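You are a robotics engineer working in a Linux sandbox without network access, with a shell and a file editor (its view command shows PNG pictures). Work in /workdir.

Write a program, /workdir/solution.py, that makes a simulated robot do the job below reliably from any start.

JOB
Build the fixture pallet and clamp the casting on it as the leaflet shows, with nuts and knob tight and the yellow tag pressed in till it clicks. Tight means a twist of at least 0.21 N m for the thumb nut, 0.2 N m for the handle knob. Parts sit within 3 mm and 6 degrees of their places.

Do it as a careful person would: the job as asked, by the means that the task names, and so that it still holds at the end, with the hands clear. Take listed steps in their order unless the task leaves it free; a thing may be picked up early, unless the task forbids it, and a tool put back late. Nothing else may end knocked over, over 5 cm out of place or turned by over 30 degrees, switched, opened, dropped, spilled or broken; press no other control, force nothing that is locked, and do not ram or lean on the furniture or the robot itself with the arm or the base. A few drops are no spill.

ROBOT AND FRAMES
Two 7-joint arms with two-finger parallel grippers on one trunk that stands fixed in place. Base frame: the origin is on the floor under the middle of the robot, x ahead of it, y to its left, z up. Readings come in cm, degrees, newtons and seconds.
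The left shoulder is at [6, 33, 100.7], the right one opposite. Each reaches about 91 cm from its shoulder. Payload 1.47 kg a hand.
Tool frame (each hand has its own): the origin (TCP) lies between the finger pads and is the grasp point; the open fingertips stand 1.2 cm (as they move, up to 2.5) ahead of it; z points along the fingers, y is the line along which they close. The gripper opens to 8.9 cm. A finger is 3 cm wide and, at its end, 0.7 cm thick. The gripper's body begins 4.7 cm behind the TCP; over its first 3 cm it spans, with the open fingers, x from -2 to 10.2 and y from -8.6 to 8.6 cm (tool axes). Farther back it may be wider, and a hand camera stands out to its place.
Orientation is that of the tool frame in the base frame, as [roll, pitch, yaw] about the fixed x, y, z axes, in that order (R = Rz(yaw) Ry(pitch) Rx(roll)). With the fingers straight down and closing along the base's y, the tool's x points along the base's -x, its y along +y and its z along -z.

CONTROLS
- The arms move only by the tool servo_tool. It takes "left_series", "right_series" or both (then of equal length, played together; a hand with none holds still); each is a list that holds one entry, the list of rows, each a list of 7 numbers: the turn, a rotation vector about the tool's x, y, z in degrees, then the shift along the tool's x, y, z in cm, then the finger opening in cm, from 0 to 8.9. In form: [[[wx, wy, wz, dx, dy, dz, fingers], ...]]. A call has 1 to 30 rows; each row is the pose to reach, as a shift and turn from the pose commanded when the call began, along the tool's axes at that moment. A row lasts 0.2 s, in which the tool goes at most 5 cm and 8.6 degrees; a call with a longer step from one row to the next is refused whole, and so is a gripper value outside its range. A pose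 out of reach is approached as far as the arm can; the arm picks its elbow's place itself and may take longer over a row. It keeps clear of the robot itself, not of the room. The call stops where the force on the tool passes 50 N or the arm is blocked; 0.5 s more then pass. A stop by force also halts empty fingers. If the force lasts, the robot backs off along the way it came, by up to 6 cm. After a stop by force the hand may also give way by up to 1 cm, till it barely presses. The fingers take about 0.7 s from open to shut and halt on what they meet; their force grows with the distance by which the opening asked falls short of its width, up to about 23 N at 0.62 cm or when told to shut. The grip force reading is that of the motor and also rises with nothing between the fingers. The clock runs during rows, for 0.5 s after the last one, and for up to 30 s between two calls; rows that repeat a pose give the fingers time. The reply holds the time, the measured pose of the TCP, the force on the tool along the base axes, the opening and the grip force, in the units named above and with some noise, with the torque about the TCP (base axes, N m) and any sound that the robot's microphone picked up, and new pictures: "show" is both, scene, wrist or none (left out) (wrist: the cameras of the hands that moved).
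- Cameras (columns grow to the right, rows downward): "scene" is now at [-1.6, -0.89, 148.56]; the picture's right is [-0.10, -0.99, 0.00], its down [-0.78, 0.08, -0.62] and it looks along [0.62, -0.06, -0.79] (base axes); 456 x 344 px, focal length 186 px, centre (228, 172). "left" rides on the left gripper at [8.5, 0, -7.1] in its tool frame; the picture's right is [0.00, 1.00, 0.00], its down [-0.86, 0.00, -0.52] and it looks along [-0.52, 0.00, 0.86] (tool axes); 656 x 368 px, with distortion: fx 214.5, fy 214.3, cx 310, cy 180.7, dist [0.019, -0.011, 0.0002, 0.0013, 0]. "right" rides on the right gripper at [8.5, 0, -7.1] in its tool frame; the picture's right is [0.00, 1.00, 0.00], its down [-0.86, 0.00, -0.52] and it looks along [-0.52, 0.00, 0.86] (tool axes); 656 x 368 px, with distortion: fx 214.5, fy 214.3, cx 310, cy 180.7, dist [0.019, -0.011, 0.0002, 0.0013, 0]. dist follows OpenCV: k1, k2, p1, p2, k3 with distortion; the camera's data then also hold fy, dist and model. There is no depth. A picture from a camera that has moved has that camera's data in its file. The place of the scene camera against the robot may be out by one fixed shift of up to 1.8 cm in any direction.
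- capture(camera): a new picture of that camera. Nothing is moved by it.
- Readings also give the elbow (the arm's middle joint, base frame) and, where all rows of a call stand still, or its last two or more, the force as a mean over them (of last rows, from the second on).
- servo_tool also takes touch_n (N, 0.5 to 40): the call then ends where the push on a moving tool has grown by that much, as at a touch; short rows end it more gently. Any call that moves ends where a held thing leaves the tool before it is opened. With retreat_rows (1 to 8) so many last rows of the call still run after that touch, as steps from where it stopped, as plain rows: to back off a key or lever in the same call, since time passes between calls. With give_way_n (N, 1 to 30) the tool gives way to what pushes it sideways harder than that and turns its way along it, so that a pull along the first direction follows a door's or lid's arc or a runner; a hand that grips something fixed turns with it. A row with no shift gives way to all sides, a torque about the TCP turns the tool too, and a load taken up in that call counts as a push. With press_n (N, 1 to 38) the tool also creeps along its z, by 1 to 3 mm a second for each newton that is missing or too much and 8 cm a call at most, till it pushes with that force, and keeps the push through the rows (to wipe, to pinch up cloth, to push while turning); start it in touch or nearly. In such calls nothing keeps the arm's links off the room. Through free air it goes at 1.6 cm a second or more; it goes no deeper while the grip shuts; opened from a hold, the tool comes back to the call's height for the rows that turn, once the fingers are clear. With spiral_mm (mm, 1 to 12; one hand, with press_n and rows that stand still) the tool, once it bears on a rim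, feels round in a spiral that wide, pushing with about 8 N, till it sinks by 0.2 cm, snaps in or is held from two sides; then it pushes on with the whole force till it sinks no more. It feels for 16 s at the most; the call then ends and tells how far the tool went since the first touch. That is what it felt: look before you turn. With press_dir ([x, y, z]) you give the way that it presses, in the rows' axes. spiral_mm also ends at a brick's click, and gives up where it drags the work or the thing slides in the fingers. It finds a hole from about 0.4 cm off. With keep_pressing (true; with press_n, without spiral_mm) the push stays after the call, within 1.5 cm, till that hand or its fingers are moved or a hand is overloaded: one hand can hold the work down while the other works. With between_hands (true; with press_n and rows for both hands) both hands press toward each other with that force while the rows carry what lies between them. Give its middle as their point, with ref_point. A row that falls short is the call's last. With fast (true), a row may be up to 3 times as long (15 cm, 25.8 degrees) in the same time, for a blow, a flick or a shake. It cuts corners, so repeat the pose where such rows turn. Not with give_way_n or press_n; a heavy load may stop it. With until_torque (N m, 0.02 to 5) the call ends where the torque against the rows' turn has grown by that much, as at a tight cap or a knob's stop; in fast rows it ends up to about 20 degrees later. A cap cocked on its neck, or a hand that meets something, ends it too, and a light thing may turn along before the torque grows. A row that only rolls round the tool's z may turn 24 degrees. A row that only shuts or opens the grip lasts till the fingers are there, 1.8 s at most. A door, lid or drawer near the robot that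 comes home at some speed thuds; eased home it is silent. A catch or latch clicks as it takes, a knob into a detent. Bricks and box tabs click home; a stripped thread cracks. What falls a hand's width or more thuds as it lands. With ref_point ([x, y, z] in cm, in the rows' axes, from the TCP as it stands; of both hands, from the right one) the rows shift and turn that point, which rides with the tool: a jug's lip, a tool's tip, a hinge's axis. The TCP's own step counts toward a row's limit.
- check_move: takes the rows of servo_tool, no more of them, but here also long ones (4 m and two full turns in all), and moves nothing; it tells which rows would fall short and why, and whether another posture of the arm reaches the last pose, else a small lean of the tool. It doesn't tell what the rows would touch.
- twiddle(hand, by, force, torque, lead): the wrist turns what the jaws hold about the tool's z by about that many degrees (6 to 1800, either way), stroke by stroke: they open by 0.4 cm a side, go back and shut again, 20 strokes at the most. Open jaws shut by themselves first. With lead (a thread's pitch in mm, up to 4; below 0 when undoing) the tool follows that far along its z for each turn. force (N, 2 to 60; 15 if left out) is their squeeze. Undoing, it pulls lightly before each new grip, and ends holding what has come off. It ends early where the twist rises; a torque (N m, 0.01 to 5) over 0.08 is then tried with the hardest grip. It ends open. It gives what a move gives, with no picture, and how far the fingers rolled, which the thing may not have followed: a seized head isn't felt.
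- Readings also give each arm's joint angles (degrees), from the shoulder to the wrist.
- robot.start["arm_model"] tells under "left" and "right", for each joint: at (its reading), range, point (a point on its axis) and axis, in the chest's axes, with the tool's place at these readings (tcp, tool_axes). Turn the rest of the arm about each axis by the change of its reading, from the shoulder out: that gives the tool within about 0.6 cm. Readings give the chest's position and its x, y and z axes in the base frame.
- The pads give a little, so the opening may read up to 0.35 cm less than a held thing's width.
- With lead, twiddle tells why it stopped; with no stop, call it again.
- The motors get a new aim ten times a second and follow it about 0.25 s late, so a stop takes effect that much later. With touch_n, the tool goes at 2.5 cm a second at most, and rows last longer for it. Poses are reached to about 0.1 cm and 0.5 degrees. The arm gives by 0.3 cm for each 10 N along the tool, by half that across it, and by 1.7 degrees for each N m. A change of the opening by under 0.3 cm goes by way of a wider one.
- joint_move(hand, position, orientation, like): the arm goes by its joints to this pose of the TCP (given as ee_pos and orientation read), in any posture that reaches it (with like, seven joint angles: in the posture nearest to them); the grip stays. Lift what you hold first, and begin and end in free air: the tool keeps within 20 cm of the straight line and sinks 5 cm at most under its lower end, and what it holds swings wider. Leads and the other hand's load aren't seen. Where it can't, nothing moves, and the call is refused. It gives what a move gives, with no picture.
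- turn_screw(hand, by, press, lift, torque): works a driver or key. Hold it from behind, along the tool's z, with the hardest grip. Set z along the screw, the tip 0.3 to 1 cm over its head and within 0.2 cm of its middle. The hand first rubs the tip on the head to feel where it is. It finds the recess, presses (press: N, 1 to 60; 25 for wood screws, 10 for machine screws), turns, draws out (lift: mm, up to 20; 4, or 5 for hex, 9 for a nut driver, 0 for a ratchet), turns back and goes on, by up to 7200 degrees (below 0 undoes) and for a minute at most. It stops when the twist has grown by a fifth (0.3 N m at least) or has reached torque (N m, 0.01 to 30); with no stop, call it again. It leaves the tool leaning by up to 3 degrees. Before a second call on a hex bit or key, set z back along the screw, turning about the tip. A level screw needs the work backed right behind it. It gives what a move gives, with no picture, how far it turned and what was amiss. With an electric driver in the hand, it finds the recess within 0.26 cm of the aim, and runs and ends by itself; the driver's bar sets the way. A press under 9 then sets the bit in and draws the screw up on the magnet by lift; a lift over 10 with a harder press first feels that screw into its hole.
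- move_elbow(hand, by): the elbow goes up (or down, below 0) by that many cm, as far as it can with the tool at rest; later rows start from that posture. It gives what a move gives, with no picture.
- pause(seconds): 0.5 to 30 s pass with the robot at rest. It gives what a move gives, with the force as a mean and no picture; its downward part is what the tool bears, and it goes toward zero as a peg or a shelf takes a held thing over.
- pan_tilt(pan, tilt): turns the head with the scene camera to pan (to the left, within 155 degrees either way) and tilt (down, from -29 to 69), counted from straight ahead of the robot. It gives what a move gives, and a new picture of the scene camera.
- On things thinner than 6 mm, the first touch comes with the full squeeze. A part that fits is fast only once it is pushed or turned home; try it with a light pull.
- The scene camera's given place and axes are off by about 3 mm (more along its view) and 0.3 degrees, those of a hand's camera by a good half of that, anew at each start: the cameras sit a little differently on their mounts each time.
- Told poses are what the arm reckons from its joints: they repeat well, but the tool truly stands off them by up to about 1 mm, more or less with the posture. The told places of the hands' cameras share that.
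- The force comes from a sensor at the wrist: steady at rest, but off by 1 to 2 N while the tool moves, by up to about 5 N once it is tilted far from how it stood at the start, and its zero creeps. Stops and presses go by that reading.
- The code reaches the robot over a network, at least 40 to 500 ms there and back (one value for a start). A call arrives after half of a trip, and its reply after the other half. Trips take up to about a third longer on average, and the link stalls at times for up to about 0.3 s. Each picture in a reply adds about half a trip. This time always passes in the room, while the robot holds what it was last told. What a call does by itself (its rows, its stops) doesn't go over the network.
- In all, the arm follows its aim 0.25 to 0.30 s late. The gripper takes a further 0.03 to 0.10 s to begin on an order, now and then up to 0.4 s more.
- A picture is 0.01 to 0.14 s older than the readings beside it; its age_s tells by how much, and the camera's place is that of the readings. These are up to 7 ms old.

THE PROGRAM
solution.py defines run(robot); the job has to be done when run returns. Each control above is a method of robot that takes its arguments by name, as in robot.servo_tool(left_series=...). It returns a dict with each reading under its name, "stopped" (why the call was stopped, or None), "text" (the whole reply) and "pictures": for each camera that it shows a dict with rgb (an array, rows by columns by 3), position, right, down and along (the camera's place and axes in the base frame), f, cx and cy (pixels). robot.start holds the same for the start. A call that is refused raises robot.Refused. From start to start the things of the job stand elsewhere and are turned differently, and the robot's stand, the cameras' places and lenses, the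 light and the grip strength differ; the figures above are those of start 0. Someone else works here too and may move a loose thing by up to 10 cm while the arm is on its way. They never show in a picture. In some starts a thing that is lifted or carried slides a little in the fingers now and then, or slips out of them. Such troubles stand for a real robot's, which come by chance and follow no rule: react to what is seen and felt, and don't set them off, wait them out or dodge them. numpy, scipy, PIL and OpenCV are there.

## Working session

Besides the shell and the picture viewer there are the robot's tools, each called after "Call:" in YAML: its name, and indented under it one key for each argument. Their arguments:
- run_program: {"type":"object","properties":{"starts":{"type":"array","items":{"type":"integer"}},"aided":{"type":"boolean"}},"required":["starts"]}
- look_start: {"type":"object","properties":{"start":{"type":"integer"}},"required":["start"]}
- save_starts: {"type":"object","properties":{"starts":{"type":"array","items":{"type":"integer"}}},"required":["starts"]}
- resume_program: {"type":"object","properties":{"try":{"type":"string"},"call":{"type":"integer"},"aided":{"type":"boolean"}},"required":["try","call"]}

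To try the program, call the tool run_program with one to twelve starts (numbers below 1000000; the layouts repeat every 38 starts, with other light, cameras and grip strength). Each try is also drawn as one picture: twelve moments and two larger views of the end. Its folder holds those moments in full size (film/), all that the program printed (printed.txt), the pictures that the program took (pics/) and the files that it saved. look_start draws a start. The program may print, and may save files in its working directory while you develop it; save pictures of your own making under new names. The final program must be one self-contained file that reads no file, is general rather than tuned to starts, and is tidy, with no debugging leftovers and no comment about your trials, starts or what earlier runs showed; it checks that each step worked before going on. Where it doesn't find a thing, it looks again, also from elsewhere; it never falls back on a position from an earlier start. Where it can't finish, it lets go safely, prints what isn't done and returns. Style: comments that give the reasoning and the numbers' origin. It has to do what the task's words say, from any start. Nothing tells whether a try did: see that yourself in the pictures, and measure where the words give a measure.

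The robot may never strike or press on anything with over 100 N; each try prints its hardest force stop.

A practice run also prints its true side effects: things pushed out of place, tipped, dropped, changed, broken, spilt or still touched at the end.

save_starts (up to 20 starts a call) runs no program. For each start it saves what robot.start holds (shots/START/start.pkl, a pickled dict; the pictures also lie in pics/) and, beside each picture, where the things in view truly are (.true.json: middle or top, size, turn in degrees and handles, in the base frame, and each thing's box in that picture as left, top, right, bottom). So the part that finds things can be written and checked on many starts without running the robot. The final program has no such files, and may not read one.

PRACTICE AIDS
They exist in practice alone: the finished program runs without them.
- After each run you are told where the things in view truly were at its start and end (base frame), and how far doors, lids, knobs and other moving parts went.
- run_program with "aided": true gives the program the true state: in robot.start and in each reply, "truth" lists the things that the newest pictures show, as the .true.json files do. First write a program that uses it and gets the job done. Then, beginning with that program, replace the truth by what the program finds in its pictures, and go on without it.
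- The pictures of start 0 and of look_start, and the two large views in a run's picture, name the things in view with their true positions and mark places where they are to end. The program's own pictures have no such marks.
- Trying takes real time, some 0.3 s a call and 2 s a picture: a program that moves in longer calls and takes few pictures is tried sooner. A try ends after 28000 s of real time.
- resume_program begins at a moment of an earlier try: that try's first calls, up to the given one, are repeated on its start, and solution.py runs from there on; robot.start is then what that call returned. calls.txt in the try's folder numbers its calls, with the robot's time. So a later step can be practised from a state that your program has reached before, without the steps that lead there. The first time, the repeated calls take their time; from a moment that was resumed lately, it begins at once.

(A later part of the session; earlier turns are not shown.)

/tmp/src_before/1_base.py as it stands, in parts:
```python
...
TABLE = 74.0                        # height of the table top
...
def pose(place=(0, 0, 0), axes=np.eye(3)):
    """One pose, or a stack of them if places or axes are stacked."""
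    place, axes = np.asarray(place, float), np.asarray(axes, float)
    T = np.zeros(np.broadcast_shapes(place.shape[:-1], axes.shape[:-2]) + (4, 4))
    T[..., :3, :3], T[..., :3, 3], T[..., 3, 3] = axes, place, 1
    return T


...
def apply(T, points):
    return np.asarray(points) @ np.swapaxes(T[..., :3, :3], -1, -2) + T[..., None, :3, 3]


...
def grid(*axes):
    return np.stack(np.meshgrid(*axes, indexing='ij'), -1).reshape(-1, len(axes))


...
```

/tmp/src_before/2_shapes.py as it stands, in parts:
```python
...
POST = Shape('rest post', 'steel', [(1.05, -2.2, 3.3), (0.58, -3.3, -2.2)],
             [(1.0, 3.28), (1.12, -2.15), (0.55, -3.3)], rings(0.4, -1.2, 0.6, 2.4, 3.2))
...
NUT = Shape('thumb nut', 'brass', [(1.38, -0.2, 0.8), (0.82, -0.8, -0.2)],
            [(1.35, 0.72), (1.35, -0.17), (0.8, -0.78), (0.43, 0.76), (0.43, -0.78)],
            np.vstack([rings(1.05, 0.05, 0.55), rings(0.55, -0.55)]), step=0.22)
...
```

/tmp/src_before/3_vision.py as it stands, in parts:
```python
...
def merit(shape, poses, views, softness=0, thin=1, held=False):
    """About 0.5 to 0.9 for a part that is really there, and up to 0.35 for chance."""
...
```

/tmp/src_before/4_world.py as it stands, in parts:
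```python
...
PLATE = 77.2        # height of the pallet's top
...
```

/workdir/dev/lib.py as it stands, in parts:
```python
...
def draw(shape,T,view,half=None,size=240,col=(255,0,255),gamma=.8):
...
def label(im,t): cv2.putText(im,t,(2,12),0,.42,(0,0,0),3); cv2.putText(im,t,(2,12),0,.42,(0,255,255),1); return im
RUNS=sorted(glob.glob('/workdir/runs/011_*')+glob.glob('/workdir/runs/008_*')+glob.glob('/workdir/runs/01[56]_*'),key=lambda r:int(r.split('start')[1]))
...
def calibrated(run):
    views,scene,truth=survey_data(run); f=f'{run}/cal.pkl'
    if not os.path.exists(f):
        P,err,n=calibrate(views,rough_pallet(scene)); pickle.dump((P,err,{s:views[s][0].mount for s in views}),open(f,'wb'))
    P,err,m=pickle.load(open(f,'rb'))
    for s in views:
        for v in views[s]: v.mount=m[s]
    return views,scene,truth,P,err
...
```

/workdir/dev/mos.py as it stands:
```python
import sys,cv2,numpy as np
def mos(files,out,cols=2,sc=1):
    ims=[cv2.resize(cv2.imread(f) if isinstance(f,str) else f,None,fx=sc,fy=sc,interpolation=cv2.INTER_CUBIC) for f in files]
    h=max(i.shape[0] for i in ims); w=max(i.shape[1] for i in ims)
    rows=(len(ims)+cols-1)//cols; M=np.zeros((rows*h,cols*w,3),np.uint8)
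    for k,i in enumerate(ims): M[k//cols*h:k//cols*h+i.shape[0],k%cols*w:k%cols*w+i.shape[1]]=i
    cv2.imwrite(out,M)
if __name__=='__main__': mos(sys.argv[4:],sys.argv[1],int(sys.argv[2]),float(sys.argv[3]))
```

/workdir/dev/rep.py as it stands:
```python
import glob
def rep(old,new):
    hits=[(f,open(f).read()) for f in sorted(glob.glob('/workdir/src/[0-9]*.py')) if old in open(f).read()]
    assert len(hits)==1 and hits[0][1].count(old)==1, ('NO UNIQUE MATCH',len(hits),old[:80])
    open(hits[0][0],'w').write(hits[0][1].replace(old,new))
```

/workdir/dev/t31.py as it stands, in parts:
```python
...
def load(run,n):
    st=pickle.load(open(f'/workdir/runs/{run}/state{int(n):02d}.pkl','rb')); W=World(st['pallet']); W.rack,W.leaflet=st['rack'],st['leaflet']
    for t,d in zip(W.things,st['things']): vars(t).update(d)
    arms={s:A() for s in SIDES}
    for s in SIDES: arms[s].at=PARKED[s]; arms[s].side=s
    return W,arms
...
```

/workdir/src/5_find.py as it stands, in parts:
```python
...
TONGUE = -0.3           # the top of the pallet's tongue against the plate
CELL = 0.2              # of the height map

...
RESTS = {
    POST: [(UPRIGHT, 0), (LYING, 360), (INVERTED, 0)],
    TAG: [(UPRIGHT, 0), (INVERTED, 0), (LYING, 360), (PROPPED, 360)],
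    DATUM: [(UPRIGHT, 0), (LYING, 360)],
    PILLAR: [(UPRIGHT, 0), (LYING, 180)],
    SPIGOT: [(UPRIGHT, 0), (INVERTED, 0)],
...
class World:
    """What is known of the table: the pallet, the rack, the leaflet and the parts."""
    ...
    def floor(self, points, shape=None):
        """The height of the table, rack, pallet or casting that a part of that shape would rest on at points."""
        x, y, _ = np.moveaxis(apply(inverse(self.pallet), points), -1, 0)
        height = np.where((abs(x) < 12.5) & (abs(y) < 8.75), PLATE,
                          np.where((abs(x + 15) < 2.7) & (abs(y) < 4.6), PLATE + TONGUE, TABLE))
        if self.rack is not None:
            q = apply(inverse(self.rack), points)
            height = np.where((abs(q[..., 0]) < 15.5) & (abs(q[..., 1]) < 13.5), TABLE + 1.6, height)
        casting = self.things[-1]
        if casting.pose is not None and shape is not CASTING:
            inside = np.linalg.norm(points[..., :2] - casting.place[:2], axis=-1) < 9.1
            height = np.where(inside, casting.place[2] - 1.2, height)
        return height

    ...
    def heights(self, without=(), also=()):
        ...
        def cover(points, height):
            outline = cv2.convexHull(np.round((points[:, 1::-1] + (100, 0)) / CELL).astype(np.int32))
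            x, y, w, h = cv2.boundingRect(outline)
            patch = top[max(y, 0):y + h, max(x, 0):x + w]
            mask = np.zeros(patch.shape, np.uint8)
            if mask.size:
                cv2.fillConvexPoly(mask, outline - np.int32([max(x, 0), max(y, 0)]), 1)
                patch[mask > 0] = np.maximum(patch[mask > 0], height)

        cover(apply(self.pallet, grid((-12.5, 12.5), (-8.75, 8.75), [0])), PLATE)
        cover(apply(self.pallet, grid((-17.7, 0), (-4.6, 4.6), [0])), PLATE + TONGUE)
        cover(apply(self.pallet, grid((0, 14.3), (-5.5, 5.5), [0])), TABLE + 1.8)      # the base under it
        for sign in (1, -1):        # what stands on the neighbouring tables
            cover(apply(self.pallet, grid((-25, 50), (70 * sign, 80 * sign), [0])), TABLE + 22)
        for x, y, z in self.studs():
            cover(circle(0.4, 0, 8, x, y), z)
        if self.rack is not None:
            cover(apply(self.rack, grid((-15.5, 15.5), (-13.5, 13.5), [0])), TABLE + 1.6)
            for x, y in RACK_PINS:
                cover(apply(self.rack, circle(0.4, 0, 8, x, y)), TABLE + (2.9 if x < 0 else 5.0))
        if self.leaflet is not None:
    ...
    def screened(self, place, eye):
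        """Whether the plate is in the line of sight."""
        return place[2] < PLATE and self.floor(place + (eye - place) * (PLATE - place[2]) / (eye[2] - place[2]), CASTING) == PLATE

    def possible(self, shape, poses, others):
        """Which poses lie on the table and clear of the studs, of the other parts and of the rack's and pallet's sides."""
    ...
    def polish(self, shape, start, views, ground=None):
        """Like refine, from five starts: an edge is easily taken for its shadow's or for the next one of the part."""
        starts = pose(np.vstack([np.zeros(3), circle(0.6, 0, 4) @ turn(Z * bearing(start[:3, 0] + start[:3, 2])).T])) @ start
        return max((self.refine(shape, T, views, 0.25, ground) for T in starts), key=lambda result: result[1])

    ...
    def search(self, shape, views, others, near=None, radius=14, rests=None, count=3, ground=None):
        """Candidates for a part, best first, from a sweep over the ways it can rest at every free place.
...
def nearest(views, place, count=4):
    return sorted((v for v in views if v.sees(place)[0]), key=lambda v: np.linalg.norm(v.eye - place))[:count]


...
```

View /tmp/a.png

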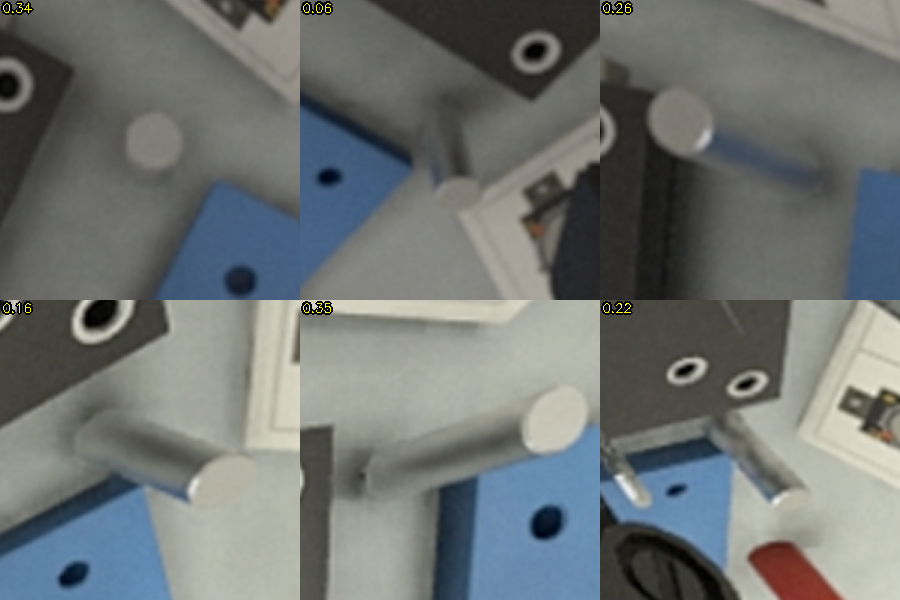

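```bash
cd /workdir/dev; cat ../src/3_vision.py; cat ../src/2_shapes.py
```

```text
# ---------------------------------------------------------------- pictures

def ramp(value, low, high):
    return np.clip((value - low) / (high - low), 0, 1)


def blur(image, sigma):
    return cv2.GaussianBlur(image, (0, 0), sigma)


def sample(image, u, v):
    return cv2.remap(image, u.astype(np.float32), v.astype(np.float32), cv2.INTER_LINEAR)


def edge_field(image):
    """Edge strength and direction as a vector at twice the angle, so that dark-on-light equals light-on-dark.

    It is divided by the contrast nearby: faint steel on the grey table then counts like orange on blue.
    """
    dx, dy = (cv2.Scharr(image, -1, *d, scale=1 / 32) for d in ((1, 0), (0, 1)))
    xx, xy, yy = ((a * b).sum(2) for a, b in ((dx, dx), (dx, dy), (dy, dy)))
    contrast = blur(xx + yy, 2.5) + 3 * np.median((xx + yy)[::4, ::4]) + 0.5
    return np.dstack([xx - yy, 2 * xy]) / (2 * contrast[..., None])


class View:
    """One picture, freed of distortion, with its camera's pose and the maps that shapes are matched against."""

    def __init__(self, picture, mount=None, opening=None):
        self.K = np.array([[picture['f'], 0, picture['cx']], [0, picture.get('fy', picture['f']), picture['cy']],
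                           [0, 0, 1.]])
        size = picture['rgb'].shape[1::-1]
        maps = cv2.initUndistortRectifyMap(self.K, np.array(picture.get('dist', [0] * 5), float), None, self.K,
                                           size, cv2.CV_32FC1)
        self.rgb = cv2.remap(np.asarray(picture['rgb']), *maps, cv2.INTER_CUBIC, borderMode=cv2.BORDER_REPLICATE)
        self.told = pose(picture['position'], np.transpose([picture['right'], picture['down'], picture['along']]))
        self.mount = np.eye(4) if mount is None else mount
        free = np.zeros(size[::-1], np.uint8)
        free[3:-3, 3:-3] = 1
        if opening is not None:
            free[-24:] = 0          # the gripper's body
            self.hide_fingers(free, opening)
        self.free = self.open = free      # free of the gripper; and also of tall things in the way

    @property
    def pose(self):
        return self.told @ self.mount

    @property
    def eye(self):
        return self.pose[:3, 3]

    def hide_fingers(self, free, opening):
        axes = np.array([[0, 1, 0], [-0.857, 0, -0.515], [-0.515, 0, 0.857]])   # the camera in the tool frame
        for low, high in gripper_boxes(opening)[:10]:
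            q = (grid(*zip(low, high)) - CAMERA) @ axes.T @ self.K.T
            cv2.fillConvexPoly(free, cv2.convexHull(np.round(q[:, :2] / q[:, 2:]).astype(np.int32)), 0)
        free[:] = cv2.erode(free, np.ones((7, 7), np.uint8))

    def project(self, points, T=None):
        """Column, row and depth of points given in the base frame, or in the frames T."""
        M = (self.K @ inverse(self.pose)[:3] @ (np.eye(4) if T is None else T)).astype(np.float32)
        q = M[..., :3] @ np.swapaxes(np.asarray(points, np.float32), -1, -2) + M[..., 3:]
        depth = np.maximum(q[..., 2, :], 0.1)
        return q[..., 0, :] / depth, q[..., 1, :] / depth, depth

    def sees(self, points):
        u, v, depth = self.project(np.reshape(points, (-1, 3)))
        rows, columns = self.free.shape
        return (depth > 3) & (self.open[np.clip(v, 0, rows - 1).astype(int), np.clip(u, 0, columns - 1).astype(int)] > 0)

    def hide(self, bodies):
        self.open = self.free.copy()
        for points in bodies:
            u, v, depth = self.project(points)
            if depth.min() > 2:
                outline = cv2.convexHull(np.c_[u, v].astype(np.int32))
                cv2.fillConvexPoly(self.open, outline, 0)
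                cv2.polylines(self.open, [outline], True, 0, 5)

    def from_above(self, middle, half, scale):
        """Grey picture of a level square round middle; rows run along x and columns along y."""
        a = np.arange(-int(half * scale), int(half * scale) + 1) / scale
        u, v, _ = self.project(grid(a, a, [0]) + middle)
        return sample(self.rgb, u.reshape(len(a), -1), v.reshape(len(a), -1)).astype(np.float32).mean(2)

    # Each map takes up to 3 MB, so only about as many are kept as one search of the table's 18 pictures needs.

    @functools.lru_cache(60)
    def edges(self, softness, kind):
        """The edges and whether a pixel is free, as suits a 'plain', a 'coloured' or a 'glaring' part."""
        if softness:
            gain = np.float32([np.hypot(1, softness / 1.1)] * 2 + [1])      # makes up for what the blur takes
            return blur(self.edges(0, kind), softness) * gain
        image = self.rgb.astype(np.float32)
        if kind == 'glaring':       # the streak along a lying steel bar would pass for its side
            grey = image.mean(2)
            table = cv2.medianBlur(cv2.resize(grey, None, fx=1 / 8, fy=1 / 8, interpolation=cv2.INTER_AREA).astype(np.uint8), 9)
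            table = np.maximum(cv2.resize(table, grey.shape[::-1]), np.median(grey[::4, ::4]))
            image *= np.minimum(1, 1.05 * table / (grey + 0.01))[..., None]
        field = edge_field(blur(image, 0.7))
        if kind == 'coloured':      # edges of hue know neither shadow nor glare
            field = 0.7 * field + 0.4 * edge_field(blur(self.balanced()[..., :2] * 150, 0.7))
        return np.dstack([field * self.free[..., None], self.free]).astype(np.float32)

    @functools.lru_cache(20)
    def balanced(self):
        """Log red/green, log blue/green and log brightness, each against the grey of the surroundings."""
        r, g, b = cv2.split(np.log(blur(self.rgb.astype(np.float32), 0.7) + 8))
        planes = np.dstack([r - g, b - g, np.maximum(r, np.maximum(g, b))])
        some = planes[::4, ::4][self.free[::4, ::4] > 0]
        grey = some[(np.abs(some[:, 0] - some[:, 1]) < 0.4) & (some[:, 2] > 4.5)]
        return planes - (np.median(grey, 0) if len(grey) > 200 else np.float32([0, 0, 5.1]))

    @functools.lru_cache(20)
    def colour(self, name):
        """How well each pixel fits a colour, 0 to 1, paired with whether it is free of the gripper."""
        return np.dstack([COLOURS[name](*cv2.split(self.balanced())) * self.free, self.free]).astype(np.float32)

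    @functools.lru_cache(20)
    def redness(self):
        """The dark plate counts as less red than it is, so that steel stands out on it too."""
        red, _, light = cv2.split(self.balanced())
        return np.dstack([blur(red + 0.15 * np.minimum(light + 0.6, 0), 1.0), self.free]).astype(np.float32)

    def busy(self):
        """The density of edges round each pixel."""
        return blur(np.linalg.norm(self.edges(1.5, 'plain')[..., :2], axis=2) ** 2, 6)

    def around(self, name):
        """The share of a colour and the density of edges round each pixel, and whether it is free."""
        return np.dstack([blur(self.colour(name)[..., 0], 3), self.busy, self.free]).astype(np.float32)


def lying_bar(shape, poses):
    return shape in (POST, SLEEVE, KNOB) and abs(poses[0, 2, 2]) < 0.75


def match(shape, poses, views, softness=0, thin=1):
    """For each pose: how well the shape's outline lies on edges, how well its colour fits, and the pixels of outline seen."""
    sums = np.zeros((4, len(poses)))
    kind = 'coloured' if shape.colour in BRIGHT else 'glaring' if lying_bar(shape, poses) else 'plain'
    for view in views:
        shown = np.flatnonzero(view.sees(poses[:, :3, 3])) if len(poses) > 500 else np.arange(len(poses))
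        for chunk in np.array_split(shown, len(shown) // 1000 + 1) if len(shown) else []:
            T, which = shape.facing(poses[chunk], view.eye)
            edges = shape.outlines[which, ::thin]
            u, v, depth = view.project(edges[..., :3], T)
            du, dv, _ = view.project(edges[..., :3] + edges[..., 3:], T)
            du, dv = du - u, dv - v
            length = np.hypot(du, dv) + 1e-6
            found = sample(view.edges(softness, kind), u, v)
            weight = length * thin * (depth > 3)
            along = (found[..., 0] * (dv * dv - du * du) - found[..., 1] * 2 * du * dv) / length ** 2
            sums[:2, chunk] += (weight * along).sum(1), (weight * found[..., 2]).sum(1)
            u, v, depth = view.project(shape.inside, T)
            found = sample(view.colour(shape.colour), u, v)
            if shape.ball:      # from above, the bright ball hides the dark body
                found[which >= 26, :, 0] = 0.75 * found[which >= 26, :, 1]
            sums[2:, chunk] += (found / depth[..., None]).sum(1).T
    # The added 30 pixels of outline keep a scrap at the picture's border from scoring high.
    return sums[0] / (sums[1] + 30), sums[2] / (sums[3] + 1e-6), sums[1]


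def warmth(shape, poses, views):
    """How clearly a lying steel bar or knob stands out on both sides.

    Its outline drowns in its own shadow and glare, but it mirrors the room and so is some 3 % redder than the table.
    """
    radius, low, high = shape.solids[0]
    points = grid([0], np.array([-1.6, -0.45, 0.45, 1.6]) * radius, np.linspace(low + 0.3, high - 0.3, 6))
    sums = np.zeros((2, len(poses)))
    for view in views:
        shown = np.flatnonzero(view.sees(poses[:, :3, 3]))
        for chunk in np.array_split(shown, len(shown) // 5000 + 1) if len(shown) else []:
            u, v, depth = view.project(points, shape.facing(poses[chunk], view.eye)[0])
            red, free = np.moveaxis(sample(view.redness(), u, v).reshape(-1, 4, 6, 2), -1, 0)
            sides = np.clip((red[:, 1:3].mean(1, keepdims=True) - red[:, ::3]) / 0.025, -0.5, 1)
            weight = free.min(1) / depth.mean(1, keepdims=True)
            sums[:, chunk] += (weight * (sides.mean(1) + sides.min(1)) / 2).sum(1), weight.sum(1)
    return sums[0] / (sums[1] + 0.05)


def unevenness(shape, poses, views):
    """The spread of log brightness over the top of a nut or the tag, where that faces the cameras: up to 0.05 on the
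    flat head, twice that or more if the part lies otherwise. The outline fits about as well in any attitude.
    """
    points = np.vstack([circle(radius, shape.high, 14) for radius in ((0.68, 0.82, 0.96) if shape is NUT else (0.3, 0.6, 0.85))])
    sums = np.zeros((2, len(poses)))
    for view in views:
        u, v, depth = view.project(points, poses)
        facing = np.sum(unit(view.eye - poses[:, :3, 3]) * poses[:, :3, 2], 1) > 0.5
        weight = facing * sample(view.open, u, v).min(1) / depth.mean(1)
        sums += weight * np.minimum(sample(view.balanced()[..., 2], u, v).std(1), 0.15), weight
    return sums[0] / (sums[1] + 1e-6)


def merit(shape, poses, views, softness=0, thin=1, held=False):
    """About 0.5 to 0.9 for a part that is really there, and up to 0.35 for chance."""
    edge, colour, _ = match(shape, poses, views, softness, thin)
    score = edge + 0.6 * (np.minimum(colour, 0.85) - 0.85)
    if lying_bar(shape, poses) and not held:
        score += 0.5 * (warmth(shape, poses, views) - 0.35)
    if shape in (NUT, TAG) and not softness:
        score -= 2 * np.maximum(unevenness(shape, poses, views) - 0.05, 0)
    return score + 0.1 * (shape is NUT and poses[0, 2, 2] < -0.9)      # the glare on its bevel blurs the edges


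def fit(shape, start, views, reach, axes=np.eye(3), rounds=7, cost=None, held=False):
    """The best pose near start, by cross-entropy search, and its merit.

    reach holds the spreads of shift and turn along the given axes; a zero keeps that freedom fixed.
    cost gives a penalty for poses that are unlikely.
    """
    reach = np.array(reach, float)
    loose = np.flatnonzero(reach)
    mean, spread = np.zeros(len(loose)), np.diag(reach[loose] ** 2)
    pixel = min(np.linalg.norm(v.eye - start[:3, 3]) / v.K[0, 0] for v in views)
    lever = np.array([1, 1, 1] + [np.radians(shape.radius) * 0.6] * 3)[loose] / pixel

    def moved(steps):
        full = np.zeros((len(steps), 6))
        full[:, loose] = steps
        return pose(start[:3, 3] + full[:, :3] @ axes.T, turn(full[:, 3:] @ axes.T) @ start[:3, :3])

    for left in range(rounds, 0, -1):
        pixels = np.sqrt(np.mean(np.diag(spread) * lever ** 2))
        softness = 0 if left < 3 or pixels < 1.5 else 1.5 if pixels < 4 else 3
        steps = RANDOM.multivariate_normal(mean, spread, 30 * len(loose))
        poses = moved(steps)
        score = merit(shape, poses, views, softness, 2 if softness else 1, held) - (cost(poses) if cost else 0)
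        best = steps[np.argsort(-score)[:4 * len(loose)]]
        mean, spread = best.mean(0), 0.15 * spread + np.cov(best.T, bias=True)
    best = moved([mean])
    if shape in (CASTING, FINGER) and reach[5]:
        best[0] = (by_lugs if shape is CASTING else by_hole)(best[0], views)
    return best[0], merit(shape, best, views, held=held)[0] - (cost(best)[0] if cost else 0)


def by_lugs(T, views):
    """The casting's pose, turned so that the lugs' dark holes lie amid their bright rims; its outline hardly tells."""
    poses, score = T @ spin(Z, np.arange(-18, 18, 0.5)), 0
    points = (LUGS[:, None] + np.vstack([[0, 0, 0], circle(0.42, 0, 6)])).reshape(-1, 3)
    for view in views:
        u, v, _ = view.project(points, poses)
        light, free = (sample(image, u, v).reshape(len(poses), -1, 7) for image in (view.balanced()[..., 2], view.open))
        score += (np.clip(light[..., 1:].mean(2) - light[..., 0], -0.3, 0.6) * free.min(2)).sum(1)
    return poses[np.argmax(score)]


def by_hole(T, views):
    """The clamp finger's pose, turned end for end if its face is clearly less even where the hole should not be."""
    poses, uneven = T @ spin(Z, [0, 180]), np.zeros(2)
    for view in views:
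        facing = unit(view.eye - T[:3, 3]) @ T[:3, 2]
        u, v, depth = view.project(np.vstack([circle(r, 0.5 * np.sign(facing), 8, -1.1) for r in (0.1, 0.35, 0.6)]), poses)
        uneven += sample(view.balanced(), u, v).std(1).sum(1) * sample(view.open, u, v).min() * facing ** 2 / depth.mean()
    return poses[int(uneven[1] > 1.15 * uneven[0])]


# ---------------------------------------------------------------- the parts

class Shape:
    """A part's model, about the middle of its bounding box, with z as its axis.

    solids: cylinders (radius, bottom, top) and boxes ((half x, half y), bottom, top).
    rims: circles (radius, z) or (radius, z, x, y) that show as edges.
    inside: points that show the part's colour from any side.
    ball: (radius, z) of a sphere on the axis.  lines: straight edges other than those of the boxes.
    """

    def __init__(self, name, colour, solids, rims, inside, round=True, ball=None, lines=(), step=0.3):
        self.name, self.colour, self.solids, self.round, self.ball = name, colour, solids, round, ball
        self.inside = np.array(inside, float)
        lines, surface = list(lines), []
        for size, low, high in solids:
            if np.ndim(size):
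                corners = grid((-size[0], size[0]), (-size[1], size[1]), (low, high))
                lines += [(a, b) for a, b in itertools.combinations(corners, 2) if (a != b).sum() == 1]
                surface.append(box_points(corners[0], corners[-1], 0.8))
            else:
                # Seen from +x, as facing() arranges, a cylinder's sides lie at +-y.
                lines += [((0, y, low), (0, y, high)) for y in (-size, size) if round]
                surface += [circle(size, z, int(6 + 7 * size)) for z in span(low, high, 0.8)]
                surface += [circle(r, high, int(1 + 7 * r)) for r in np.arange(0, size, 0.9)]
        if ball:
            surface += [circle(ball[0] * np.cos(a), ball[1] + ball[0] * np.sin(a), 10) for a in (0, np.pi / 4, np.pi / 2)]
        self.surface = np.vstack(surface)
        self.radius = np.linalg.norm(self.surface, axis=1).max()
        self.low, self.high = self.surface[:, 2].min(), self.surface[:, 2].max()

        def ring(radius, middle, axes=np.eye(3)):
            points = circle(radius, 0, max(10, int(2 * np.pi * radius / step)))
            return np.c_[points @ axes.T + middle, np.cross(Z, points) @ axes.T * 2 * np.pi / len(points)]

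        # Each row of an outline is a point and the short step along the edge that it stands for.
        edges = [ring(radius, (*(middle or (0, 0)), z)) for radius, z, *middle in rims]
        for a, b in np.array(lines, float):
            n = int(np.ceil(np.linalg.norm(b - a) / step))
            edges.append([(*(a + (b - a) * (i + 0.5) / n), *((b - a) / n)) for i in range(n)])
        edges, outlines = np.vstack(edges), []
        for up, about in grid(np.arange(-90, 91, 6), [0] if round else np.arange(15, 360, 30)):
            towards = turn(Z * about) @ turn(Y * (90 - up))
            rows = np.vstack([edges, ring(ball[0], Z * ball[1], towards)]) if ball else edges
            rays = unit(20 * towards[:, 2] - rows[:, :3]) * np.geomspace(0.15, 6, 14)[:, None, None]
            outlines.append(rows[~self.holds(rows[:, :3] + rays, -0.07).any(0)])
        self.outlines = np.zeros((len(outlines), max(map(len, outlines)), 6), np.float32)
        for padded, rows in zip(self.outlines, outlines):
            padded[:len(rows)] = rows

    def holds(self, points, margin=0):
        """Which points, given in the part's frame, lie inside it."""
        x, y, z = np.moveaxis(points, -1, 0)
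        radius = np.hypot(x, y)
        within = [(z > low - margin) & (z < high + margin) &
                  ((abs(x) < size[0] + margin) & (abs(y) < size[1] + margin) if np.ndim(size) else radius < size + margin)
                  for size, low, high in self.solids]
        return np.any(within + ([np.hypot(radius, z - self.ball[1]) < self.ball[0] + margin] if self.ball else []), 0)

    def facing(self, poses, eye):
        """The poses, with round parts turned to face the eye, and which of the outlines shows from there."""
        local = np.einsum('nij,ni->nj', poses[:, :3, :3], eye - poses[:, :3, 3])
        up = np.round((180 - angle(local, Z)) / 6).astype(int)
        if not self.round:
            return poses, 12 * up + (bearing(local) // 30).astype(int) % 12
        (c, s), turned = unit(local[:, :2] + 1e-6).T[..., None], poses.copy()
        turned[..., 0], turned[..., 1] = c * poses[..., 0] + s * poses[..., 1], c * poses[..., 1] - s * poses[..., 0]
        return turned, up


def rings(radius, *heights):
    return np.vstack([circle(radius, z, 6) for z in heights])


# Colours by log red/green, log blue/green and log brightness against the table. The bounds are wide,
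# since cast and exposure differ from picture to picture.
COLOURS = {
    'red': lambda r, b, v: ramp(r, 0.5, 0.8) * ramp(b, -0.5, -0.35),
    'orange': lambda r, b, v: ramp(r, 0.3, 0.5) * ramp(-b, 0.15, 0.3),
    'yellow': lambda r, b, v: ramp(-b, 0.35, 0.7) * ramp(-r, -0.45, -0.3),
    'brass': lambda r, b, v: ramp(-b, 0.15, 0.35) * ramp(b, -1.15, -0.8) * ramp(-r, -0.45, -0.3),
    'olive': lambda r, b, v: ramp(-b, 0.02, 0.09) * ramp(-v, -0.15, 0.05) * ramp(b, -0.45, -0.3),
    'blue': lambda r, b, v: ramp(b - r, 0.3, 0.55),
    'dark': lambda r, b, v: ramp(-v, 0.35, 0.7),
    'steel': lambda r, b, v: ramp(r - b, -0.9, -0.6) * ramp(b - r, -0.6, -0.35) * ramp(v, -1.2, -0.85),
    'light': lambda r, b, v: ramp(-abs(b - r), -0.45, -0.25) * ramp(v, -0.6, -0.3),
}
BRIGHT = ('red', 'orange', 'yellow', 'brass')

# Sizes as measured with the hand cameras and the finger gap.
POST = Shape('rest post', 'steel', [(1.05, -2.2, 3.3), (0.58, -3.3, -2.2)],
             [(1.0, 3.28), (1.12, -2.15), (0.55, -3.3)], rings(0.4, -1.2, 0.6, 2.4, 3.2))
TAG = Shape('tag', 'yellow', [(1.2, -0.25, 0.85), (0.8, -0.85, -0.25)], [(1.15, 0.83), (1.17, -0.25), (0.78, -0.85)],
            np.vstack([rings(0.7, 0.4), rings(0.1, 0.7)]), step=0.2)
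DATUM = Shape('datum ball', 'dark', [(0.9, -1.6, -0.1), (0.56, -2.7, -1.6), (0.3, -0.1, 1.0)],
              [(0.88, -0.1), (0.88, -1.6), (0.55, -2.68)], rings(0.45, -1.5, -0.9), ball=(0.87, 1.82), step=0.2)
PILLAR = Shape('centre pillar', 'red', [(1.78, -2.3, 2.3)],
               [(r, z) for r in (1.77, 0.46) for z in (-2.28, 2.28)], rings(1.3, -1.8, 0, 1.8))
SPIGOT = Shape('locating spigot', 'light', [(3.95, -1.45, -0.3), (3.5, -0.3, 0.2), (1.7, 0.2, 1.45)],
               [(3.95, -1.45), (3.93, -0.32), (3.5, 0.2), (1.7, 0.2), (1.62, 1.42), (0.37, 1.42), (0.4, -1.45)],
               rings(2.6, 0), step=0.45)
NUT = Shape('thumb nut', 'brass', [(1.38, -0.2, 0.8), (0.82, -0.8, -0.2)],
            [(1.35, 0.72), (1.35, -0.17), (0.8, -0.78), (0.43, 0.76), (0.43, -0.78)],
            np.vstack([rings(1.05, 0.05, 0.55), rings(0.55, -0.55)]), step=0.22)
BLOCK = Shape('handle block', 'olive', [((4.7, 2.4), -1.1, 1.1)],
              [(0.48, z, x, 0) for x in (-3.2, 0, 3.2) for z in (-1.08, 1.08)],
              grid((-4, -1.6, 1.6, 4), (-1.6, 1.6), [0.5]), round=False, step=0.45)
KNOB = Shape('handle knob', 'steel', [(1.35, -0.2, 1.15), (1.0, 1.15, 1.55), (0.92, -1.55, -0.2)],
             [(1.0, 1.52), (1.33, 1.13), (1.32, -0.18), (0.92, -1.55), (0.43, -1.55)], rings(0.6, 1.0), step=0.22)
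SLEEVE = Shape('clamp sleeve', 'steel', [(0.9, -4.45, 4.45)],
               [(r, z) for r in (0.89, 0.44) for z in (-4.43, 4.43)], rings(0.4, -3, 0, 2.5))
LUGS = circle(10.3, 1.7, 10)
CASTING = Shape('casting', 'light', [(9.4, -1.7, -1.2)],
                [(10.0, 1.7), (9.1, 1.7), (4.0, -0.8), (4.72, -0.8)] + [(0.28, 1.7, x, y) for x, y, _ in LUGS],
                rings(6.5, -1), round=False, step=0.6)
FINGER = Shape('clamp finger', 'orange', [((2.4, 0.9), -0.5, 0.5)], [(0.45, z, -1.1, 0) for z in (-0.5, 0.5)],
               grid((-2.0, 0, 1, 2.0), (-0.5, 0.5), [0]), round=False, step=0.22)
WASHER = Shape('clamp washer', 'steel', [(1.15, -0.25, 0.25)],
               [(r, z) for r in (1.14, 0.48) for z in (-0.25, 0.25)], rings(0.8, 0), step=0.2)

RACK_HOLES = np.array([[12, 10.5], [4.5, 10.5], [4.5, 3.5], [4.5, -3.5], [4.5, -10.5], [-3, -10.5]])
RACK_PINS = grid((-11.5, 12), (-3.5, -10.5))
RACK = Shape('rack', 'blue', [((15.5, 13.5), -0.8, 0.8)], [(0.72, 0.8, x, y) for x, y in RACK_HOLES],
             grid(span(-14, 14, 4), span(-12, 12, 4), [0.8]), round=False, step=1.0)
LEAFLET = Shape('leaflet', 'light', [((15.4, 21), -0.05, 0.05)], [],
                grid((-14.5, -4.8, 13), span(-20.5, 20.5, 4), [0]), round=False, step=1.5)
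```

```bash
cd /workdir/dev; cat > q.py <<'E'
from lib import *
run=[r for r in RUNS if r.endswith('start3')][0]
views,scene,truth,P,err=calibrated(run); V=views['left']+views['right']
W=World(P); W.rack,W.leaflet=pickle.load(open(run+'/fix.pkl','rb'))
T=pose((68.7,-2.05,77.3))
print(W.polish(POST,T,V), W.possible(POST,T[None],[]))
for th,(n,T,m,l) in zip(W.things,pickle.load(open(run+'/found.pkl','rb'))): th.pose,th.merit,th.leaning=T,m,l
ph=W.things[3]; ims=[label(draw(POST,ph.pose,v,half=70,size=300),f'{merit(POST,ph.pose[None],[v])[0]:.2f}') for v in nearest(V,ph.place,3)]
ph=W.things[6]; ims+=[label(draw(NUT,ph.pose,v,size=300),f'{merit(NUT,ph.pose[None],[v])[0]:.2f}') for v in nearest(V,ph.place,3)]
mos(ims,'/tmp/a.png',3)
print([(t.place,round(t.merit,2)) for t in W.search(POST,V,[],rests=RESTS[POST][:1],count=6)])
print([(t.place,round(t.merit,2)) for t in W.search(POST,V,[],rests=RESTS[POST][1:],count=6)])
E
python q.py; cat ../src/4_world.py
```

```text
(array([[ 1.  ,  0.  ,  0.  , 68.65],
       [ 0.  ,  1.  ,  0.  , -2.12],
       [ 0.  ,  0.  ,  1.  , 77.3 ],
       [ 0.  ,  0.  ,  0.  ,  1.  ]]), np.float64(0.4015496277041021)) [ True]
[(array([ 62.28, -38.55,  77.3 ]), np.float64(0.66)), (array([36.41, -8.48, 77.3 ]), np.float64(0.61)), (array([ 57.12, -36.09,  77.3 ]), np.float64(0.59)), (array([68.65, -2.12, 77.3 ]), np.float64(0.4)), (array([ 66.11, -27.87,  78.9 ]), np.float64(0.3)), (array([37.04, -7.72, 77.3 ]), np.float64(0.23))]
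[(array([ 66.24, -26.66,  76.65]), np.float64(0.41)), (array([ 42.58, -27.43,  76.65]), np.float64(0.33)), (array([ 44.34, -20.71,  76.65]), np.float64(0.32)), (array([76.89, 46.63, 75.05]), np.float64(0.3)), (array([ 66.19, -24.48,  76.65]), np.float64(0.3)), (array([77.12, 48.11, 75.05]), np.float64(0.29)), (array([ 62.26, -39.05,  77.3 ]), np.float64(0.21)), (array([36.37, -8.47, 77.3 ]), np.float64(0.16)), (array([ 57.02, -35.76,  77.3 ]), np.float64(0.11)), (array([ 66.11, -27.92,  78.9 ]), np.float64(0.1)), (array([68.73, -2.14, 77.3 ]), np.float64(0.07)), (array([ 36.02, -10.6 ,  77.3 ]), np.float64(-0.01))]

# ---------------------------------------------------------------- the pallet

PLATE = 77.2        # height of the pallet's top
# The bushes in the pallet's frame (x away from the robot), with the radii of their bright rings.
BUSHES = np.array([[7.4, 4.0, 0], [7.4, -4.0, 0], [-7.4, 4.0, 0], [-7.4, -4.0, 0], [10.6, -6.6, 0], [-10.4, 6.2, 0]])
BUSH_RINGS = [(0.62, 1.03)] * 5 + [(0.85, 1.25)]


def peak(score):
    """Where a map is highest, to a fraction of a cell, counted from its middle; None if on its border."""
    i, j = np.unravel_index(score.argmax(), score.shape)
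    if not (0 < i < score.shape[0] - 1 and 0 < j < score.shape[1] - 1):
        return None
    shift = [0.5 * (a - c) / (a - 2 * b + c - 1e-9) for a, b, c in (score[i - 1:i + 2, j], score[i, j - 1:j + 2])]
    return np.array([i, j]) + shift - (np.array(score.shape) - 1) / 2


def rough_pallet(scene):
    """The pallet within about 3 cm, as the dark plate with its tongue in the head's picture."""
    middle = np.array([60, 5, PLATE])
    template = np.ones((82, 47), np.float32)        # 2 cells a cm, centred on the plate
    template[16:66, 6:41] = template[5:16, 14:33] = 0
    score = cv2.matchTemplate(np.log(scene.from_above(middle, 48, 2) + 10), template[:72], cv2.TM_CCOEFF_NORMED)
    found = peak(score)
    if found is None or score.max() < 0.5:
        return None
    return pose(middle + np.r_[found / 2 + (2.5, 0), 0])


def sight_bushes(view, pallet, slack):
    """The pixels of the bushes that show whole within slack of where they are expected."""
    sightings = []
    for k, place in enumerate(apply(pallet, BUSHES)):
        if view.sees(place + circle(1.6, 0, 6)).all() and angle(view.eye - place, Z) < 58:
            inner, outer = BUSH_RINGS[k]
            a = np.arange(-int(12 * outer + 5), int(12 * outer + 5) + 1) / 12
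            radius = np.hypot(*np.meshgrid(a, a))
            template = blur(((radius > inner) & (radius < outer)).astype(np.float32), 1.2)
            score = cv2.matchTemplate(view.from_above(place, outer + 0.45 + slack, 12), template, cv2.TM_CCOEFF_NORMED)
            found = peak(score)
            if found is not None and score.max() > 0.8:
                u, v, _ = view.project([place + np.r_[found / 12, 0]])
                sightings.append((k, u[0], v[0]))
    return sightings


def small(step):
    """A pose from a shift and a turn."""
    return pose(step[:3], turn(step[3:6]))


def calibrate(views, pallet):
    """Finds the pallet and how each camera truly sits on its hand, from the bushes seen at many turns of the wrists.

    views maps each hand to its views, which get the corrected mounts. Returns the pallet, what each arm's own
    error adds to its place, and the number of sightings by the worse camera.
    """
    def unpack(v):
        return pose(pallet[:3, 3] + v[:3], turn(Z * v[3]) @ pallet[:3, :3]), v[4:16].reshape(2, 6), v[16:].reshape(2, 3)

    def misses(v):
        place, mounts, errors = unpack(v)
        # The cameras are off by about 0.2 cm and 0.2 degrees, the arms by up to 0.1 cm, a sighting by 0.3 pixels.
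        rows = [v[4:16] / 0.2, v[16:] / 0.06, [(place[2, 3] - PLATE) / 0.03]]
        for side, mount, error in zip(views, mounts, errors):
            for view, sightings in seen[side]:
                view.mount = small(mount)
                u, w, _ = view.project(apply(place, BUSHES[sightings[:, 0].astype(int)]) + error)
                rows += [(u - sightings[:, 1]) / 0.3, (w - sightings[:, 2]) / 0.3]
        return np.concatenate(rows)

    # Bushes lie 3.7 cm apart at the least, so first try starts that are near enough not to mix them up.
    starts = [pose(np.r_[shift, 0]) @ pallet for shift in grid((-3, -1.5, 0, 1.5, 3), (-1.5, 0, 1.5))]
    pallet = max(starts, key=lambda T: sum(len(sight_bushes(v, T, 1.1)) for side in views for v in views[side]))
    for slack in (1.3, 0.4):
        seen = {side: [(v, np.array(s)) for v in views[side] if (s := sight_bushes(v, pallet, slack))] for side in views}
        result = least_squares(lambda v: misses(v - 10), np.full(22, 10.), loss='soft_l1', diff_step=1e-3)
        pallet, mounts, errors = unpack(result.x - 10)
        for side, mount in zip(views, mounts):
            for view in views[side]:
                view.mount = small(mount)
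    return pallet, dict(zip(views, errors)), min(sum(len(s) for _, s in seen[side]) for side in views)
```

View /tmp/a.png

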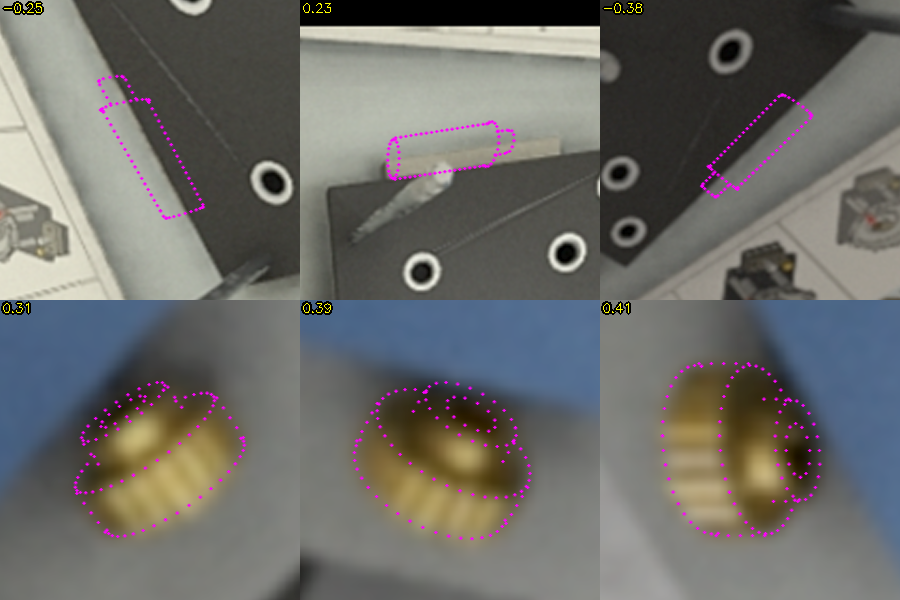

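```bash
cd /workdir/dev; cat > /tmp/e.py <<'E'
from rep import rep
rep('''        height = np.where((abs(x) < 12.5) & (abs(y) < 8.75), PLATE,
                          np.where((abs(x + 15) < 2.7) & (abs(y) < 4.6), PLATE + TONGUE, TABLE))
''','''        height = np.full(x.shape, TABLE)
        for near, far, half, top in PALLET_BLOCKS:
            height = np.where((x > near) & (x < far) & (abs(y) < half), top, height)
''')
rep('''        cover(apply(self.pallet, grid((-12.5, 12.5), (-8.75, 8.75), [0])), PLATE)
        cover(apply(self.pallet, grid((-17.7, 0), (-4.6, 4.6), [0])), PLATE + TONGUE)
        cover(apply(self.pallet, grid((0, 14.3), (-5.5, 5.5), [0])), TABLE + 1.8)      # the base under it
''','''        for near, far, half, height in PALLET_BLOCKS:
            cover(apply(self.pallet, grid((near, far), (-half, half), [0])), height)
''')
rep('''CELL = 0.2 ''','''# The pallet's base, tongue and plate: from x, to x, half the width and the top's height.
PALLET_BLOCKS = [(0, 14.3, 5.5, TABLE + 1.8), (-17.7, 0, 4.6, PLATE + TONGUE), (-12.5, 12.5, 8.75, PLATE)]
CELL = 0.2 ''')
E
PYTHONPATH=. python /tmp/e.py; grep -n "^TABLE" ../src/*.py; (time timeout 560 python t8.py 3 24 0 1 4 5 8 9 10 13 14 15 16 17 18 21 22 23 25 26 27 29 31 32 33 34 36 37) 2>&1 | tail -40
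```

```text
../src/1_base.py:18:TABLE = 74.0                        # height of the table top
0 24s  nut:72@29L  nut:49@90  nut:46@61
1 14s nger:63@90
3 33s nger:59@23L post:42@88L?  nut:43@90?
   MISSED rest post [68.8, -2.0, 77.3] 0
4 24s  nut:37@61
5 28s post:60@90 post:49@90
8 21s llar:73@90 post:45@90
9 15s llar:82@90 nger:59@28L
10 14s
13 15s
14 18s
15 24s  nut:51@61
16 14s
17 23s post:56@90
18 28s nger:62@16L!0
21 48s knob:44@90? post:55@90
22 39s post:50@90  nut:42@90
23 23s nger:74@154L post:70@90 post:58@90
24 24s llar:73@90 post:55@90
25 17s
26 16s
27 28s
29 30s llar:82@90  nut:47@90?
31 15s  nut:60@180
32 31s nger:49  nut:41@59L
33 30s  nut:66@180
34 25s
36 33s  nut:61@180
37 27s post:44@88L?
   MISSED rest post [53.4, -40.8, 75.1] 91

real	5m52.559s
user	11m16.630s
sys	0m10.051s
```

```bash
cd /workdir/dev; cat > q.py <<'E'
from lib import *
ims=[]
for n in ('3','37'):
    run=[r for r in RUNS if r.endswith('start'+n)][0]
    views,scene,truth,P,err=calibrated(run); V=views['left']+views['right']
    W=World(P); W.rack,W.leaflet=pickle.load(open(run+'/fix.pkl','rb'))
    for th,(n,T,m,l) in zip(W.things,pickle.load(open(run+'/found.pkl','rb'))): th.pose,th.merit,th.leaning=T,m,l
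    ph=[t for t in W.things if t.shape is POST and t.leaning][0]; print(ph.place,ph.pose[:3,2],P[:3,3])
    ims+=[label(draw(POST,ph.pose,v,half=60,size=300),f'{merit(POST,ph.pose[None],[v])[0]:.2f} {W.screened(ph.place,v.eye)}') for v in nearest(V,ph.place,4)]
mos(ims,'/tmp/a.png',4)
E
python q.py
```

```text
[71.3  11.19 77.6 ] [-0.02 -1.    0.03] [57.86 10.97 77.18]
[66.63  6.24 77.46] [-0.01 -1.    0.03] [53.09  6.03 77.21]
```

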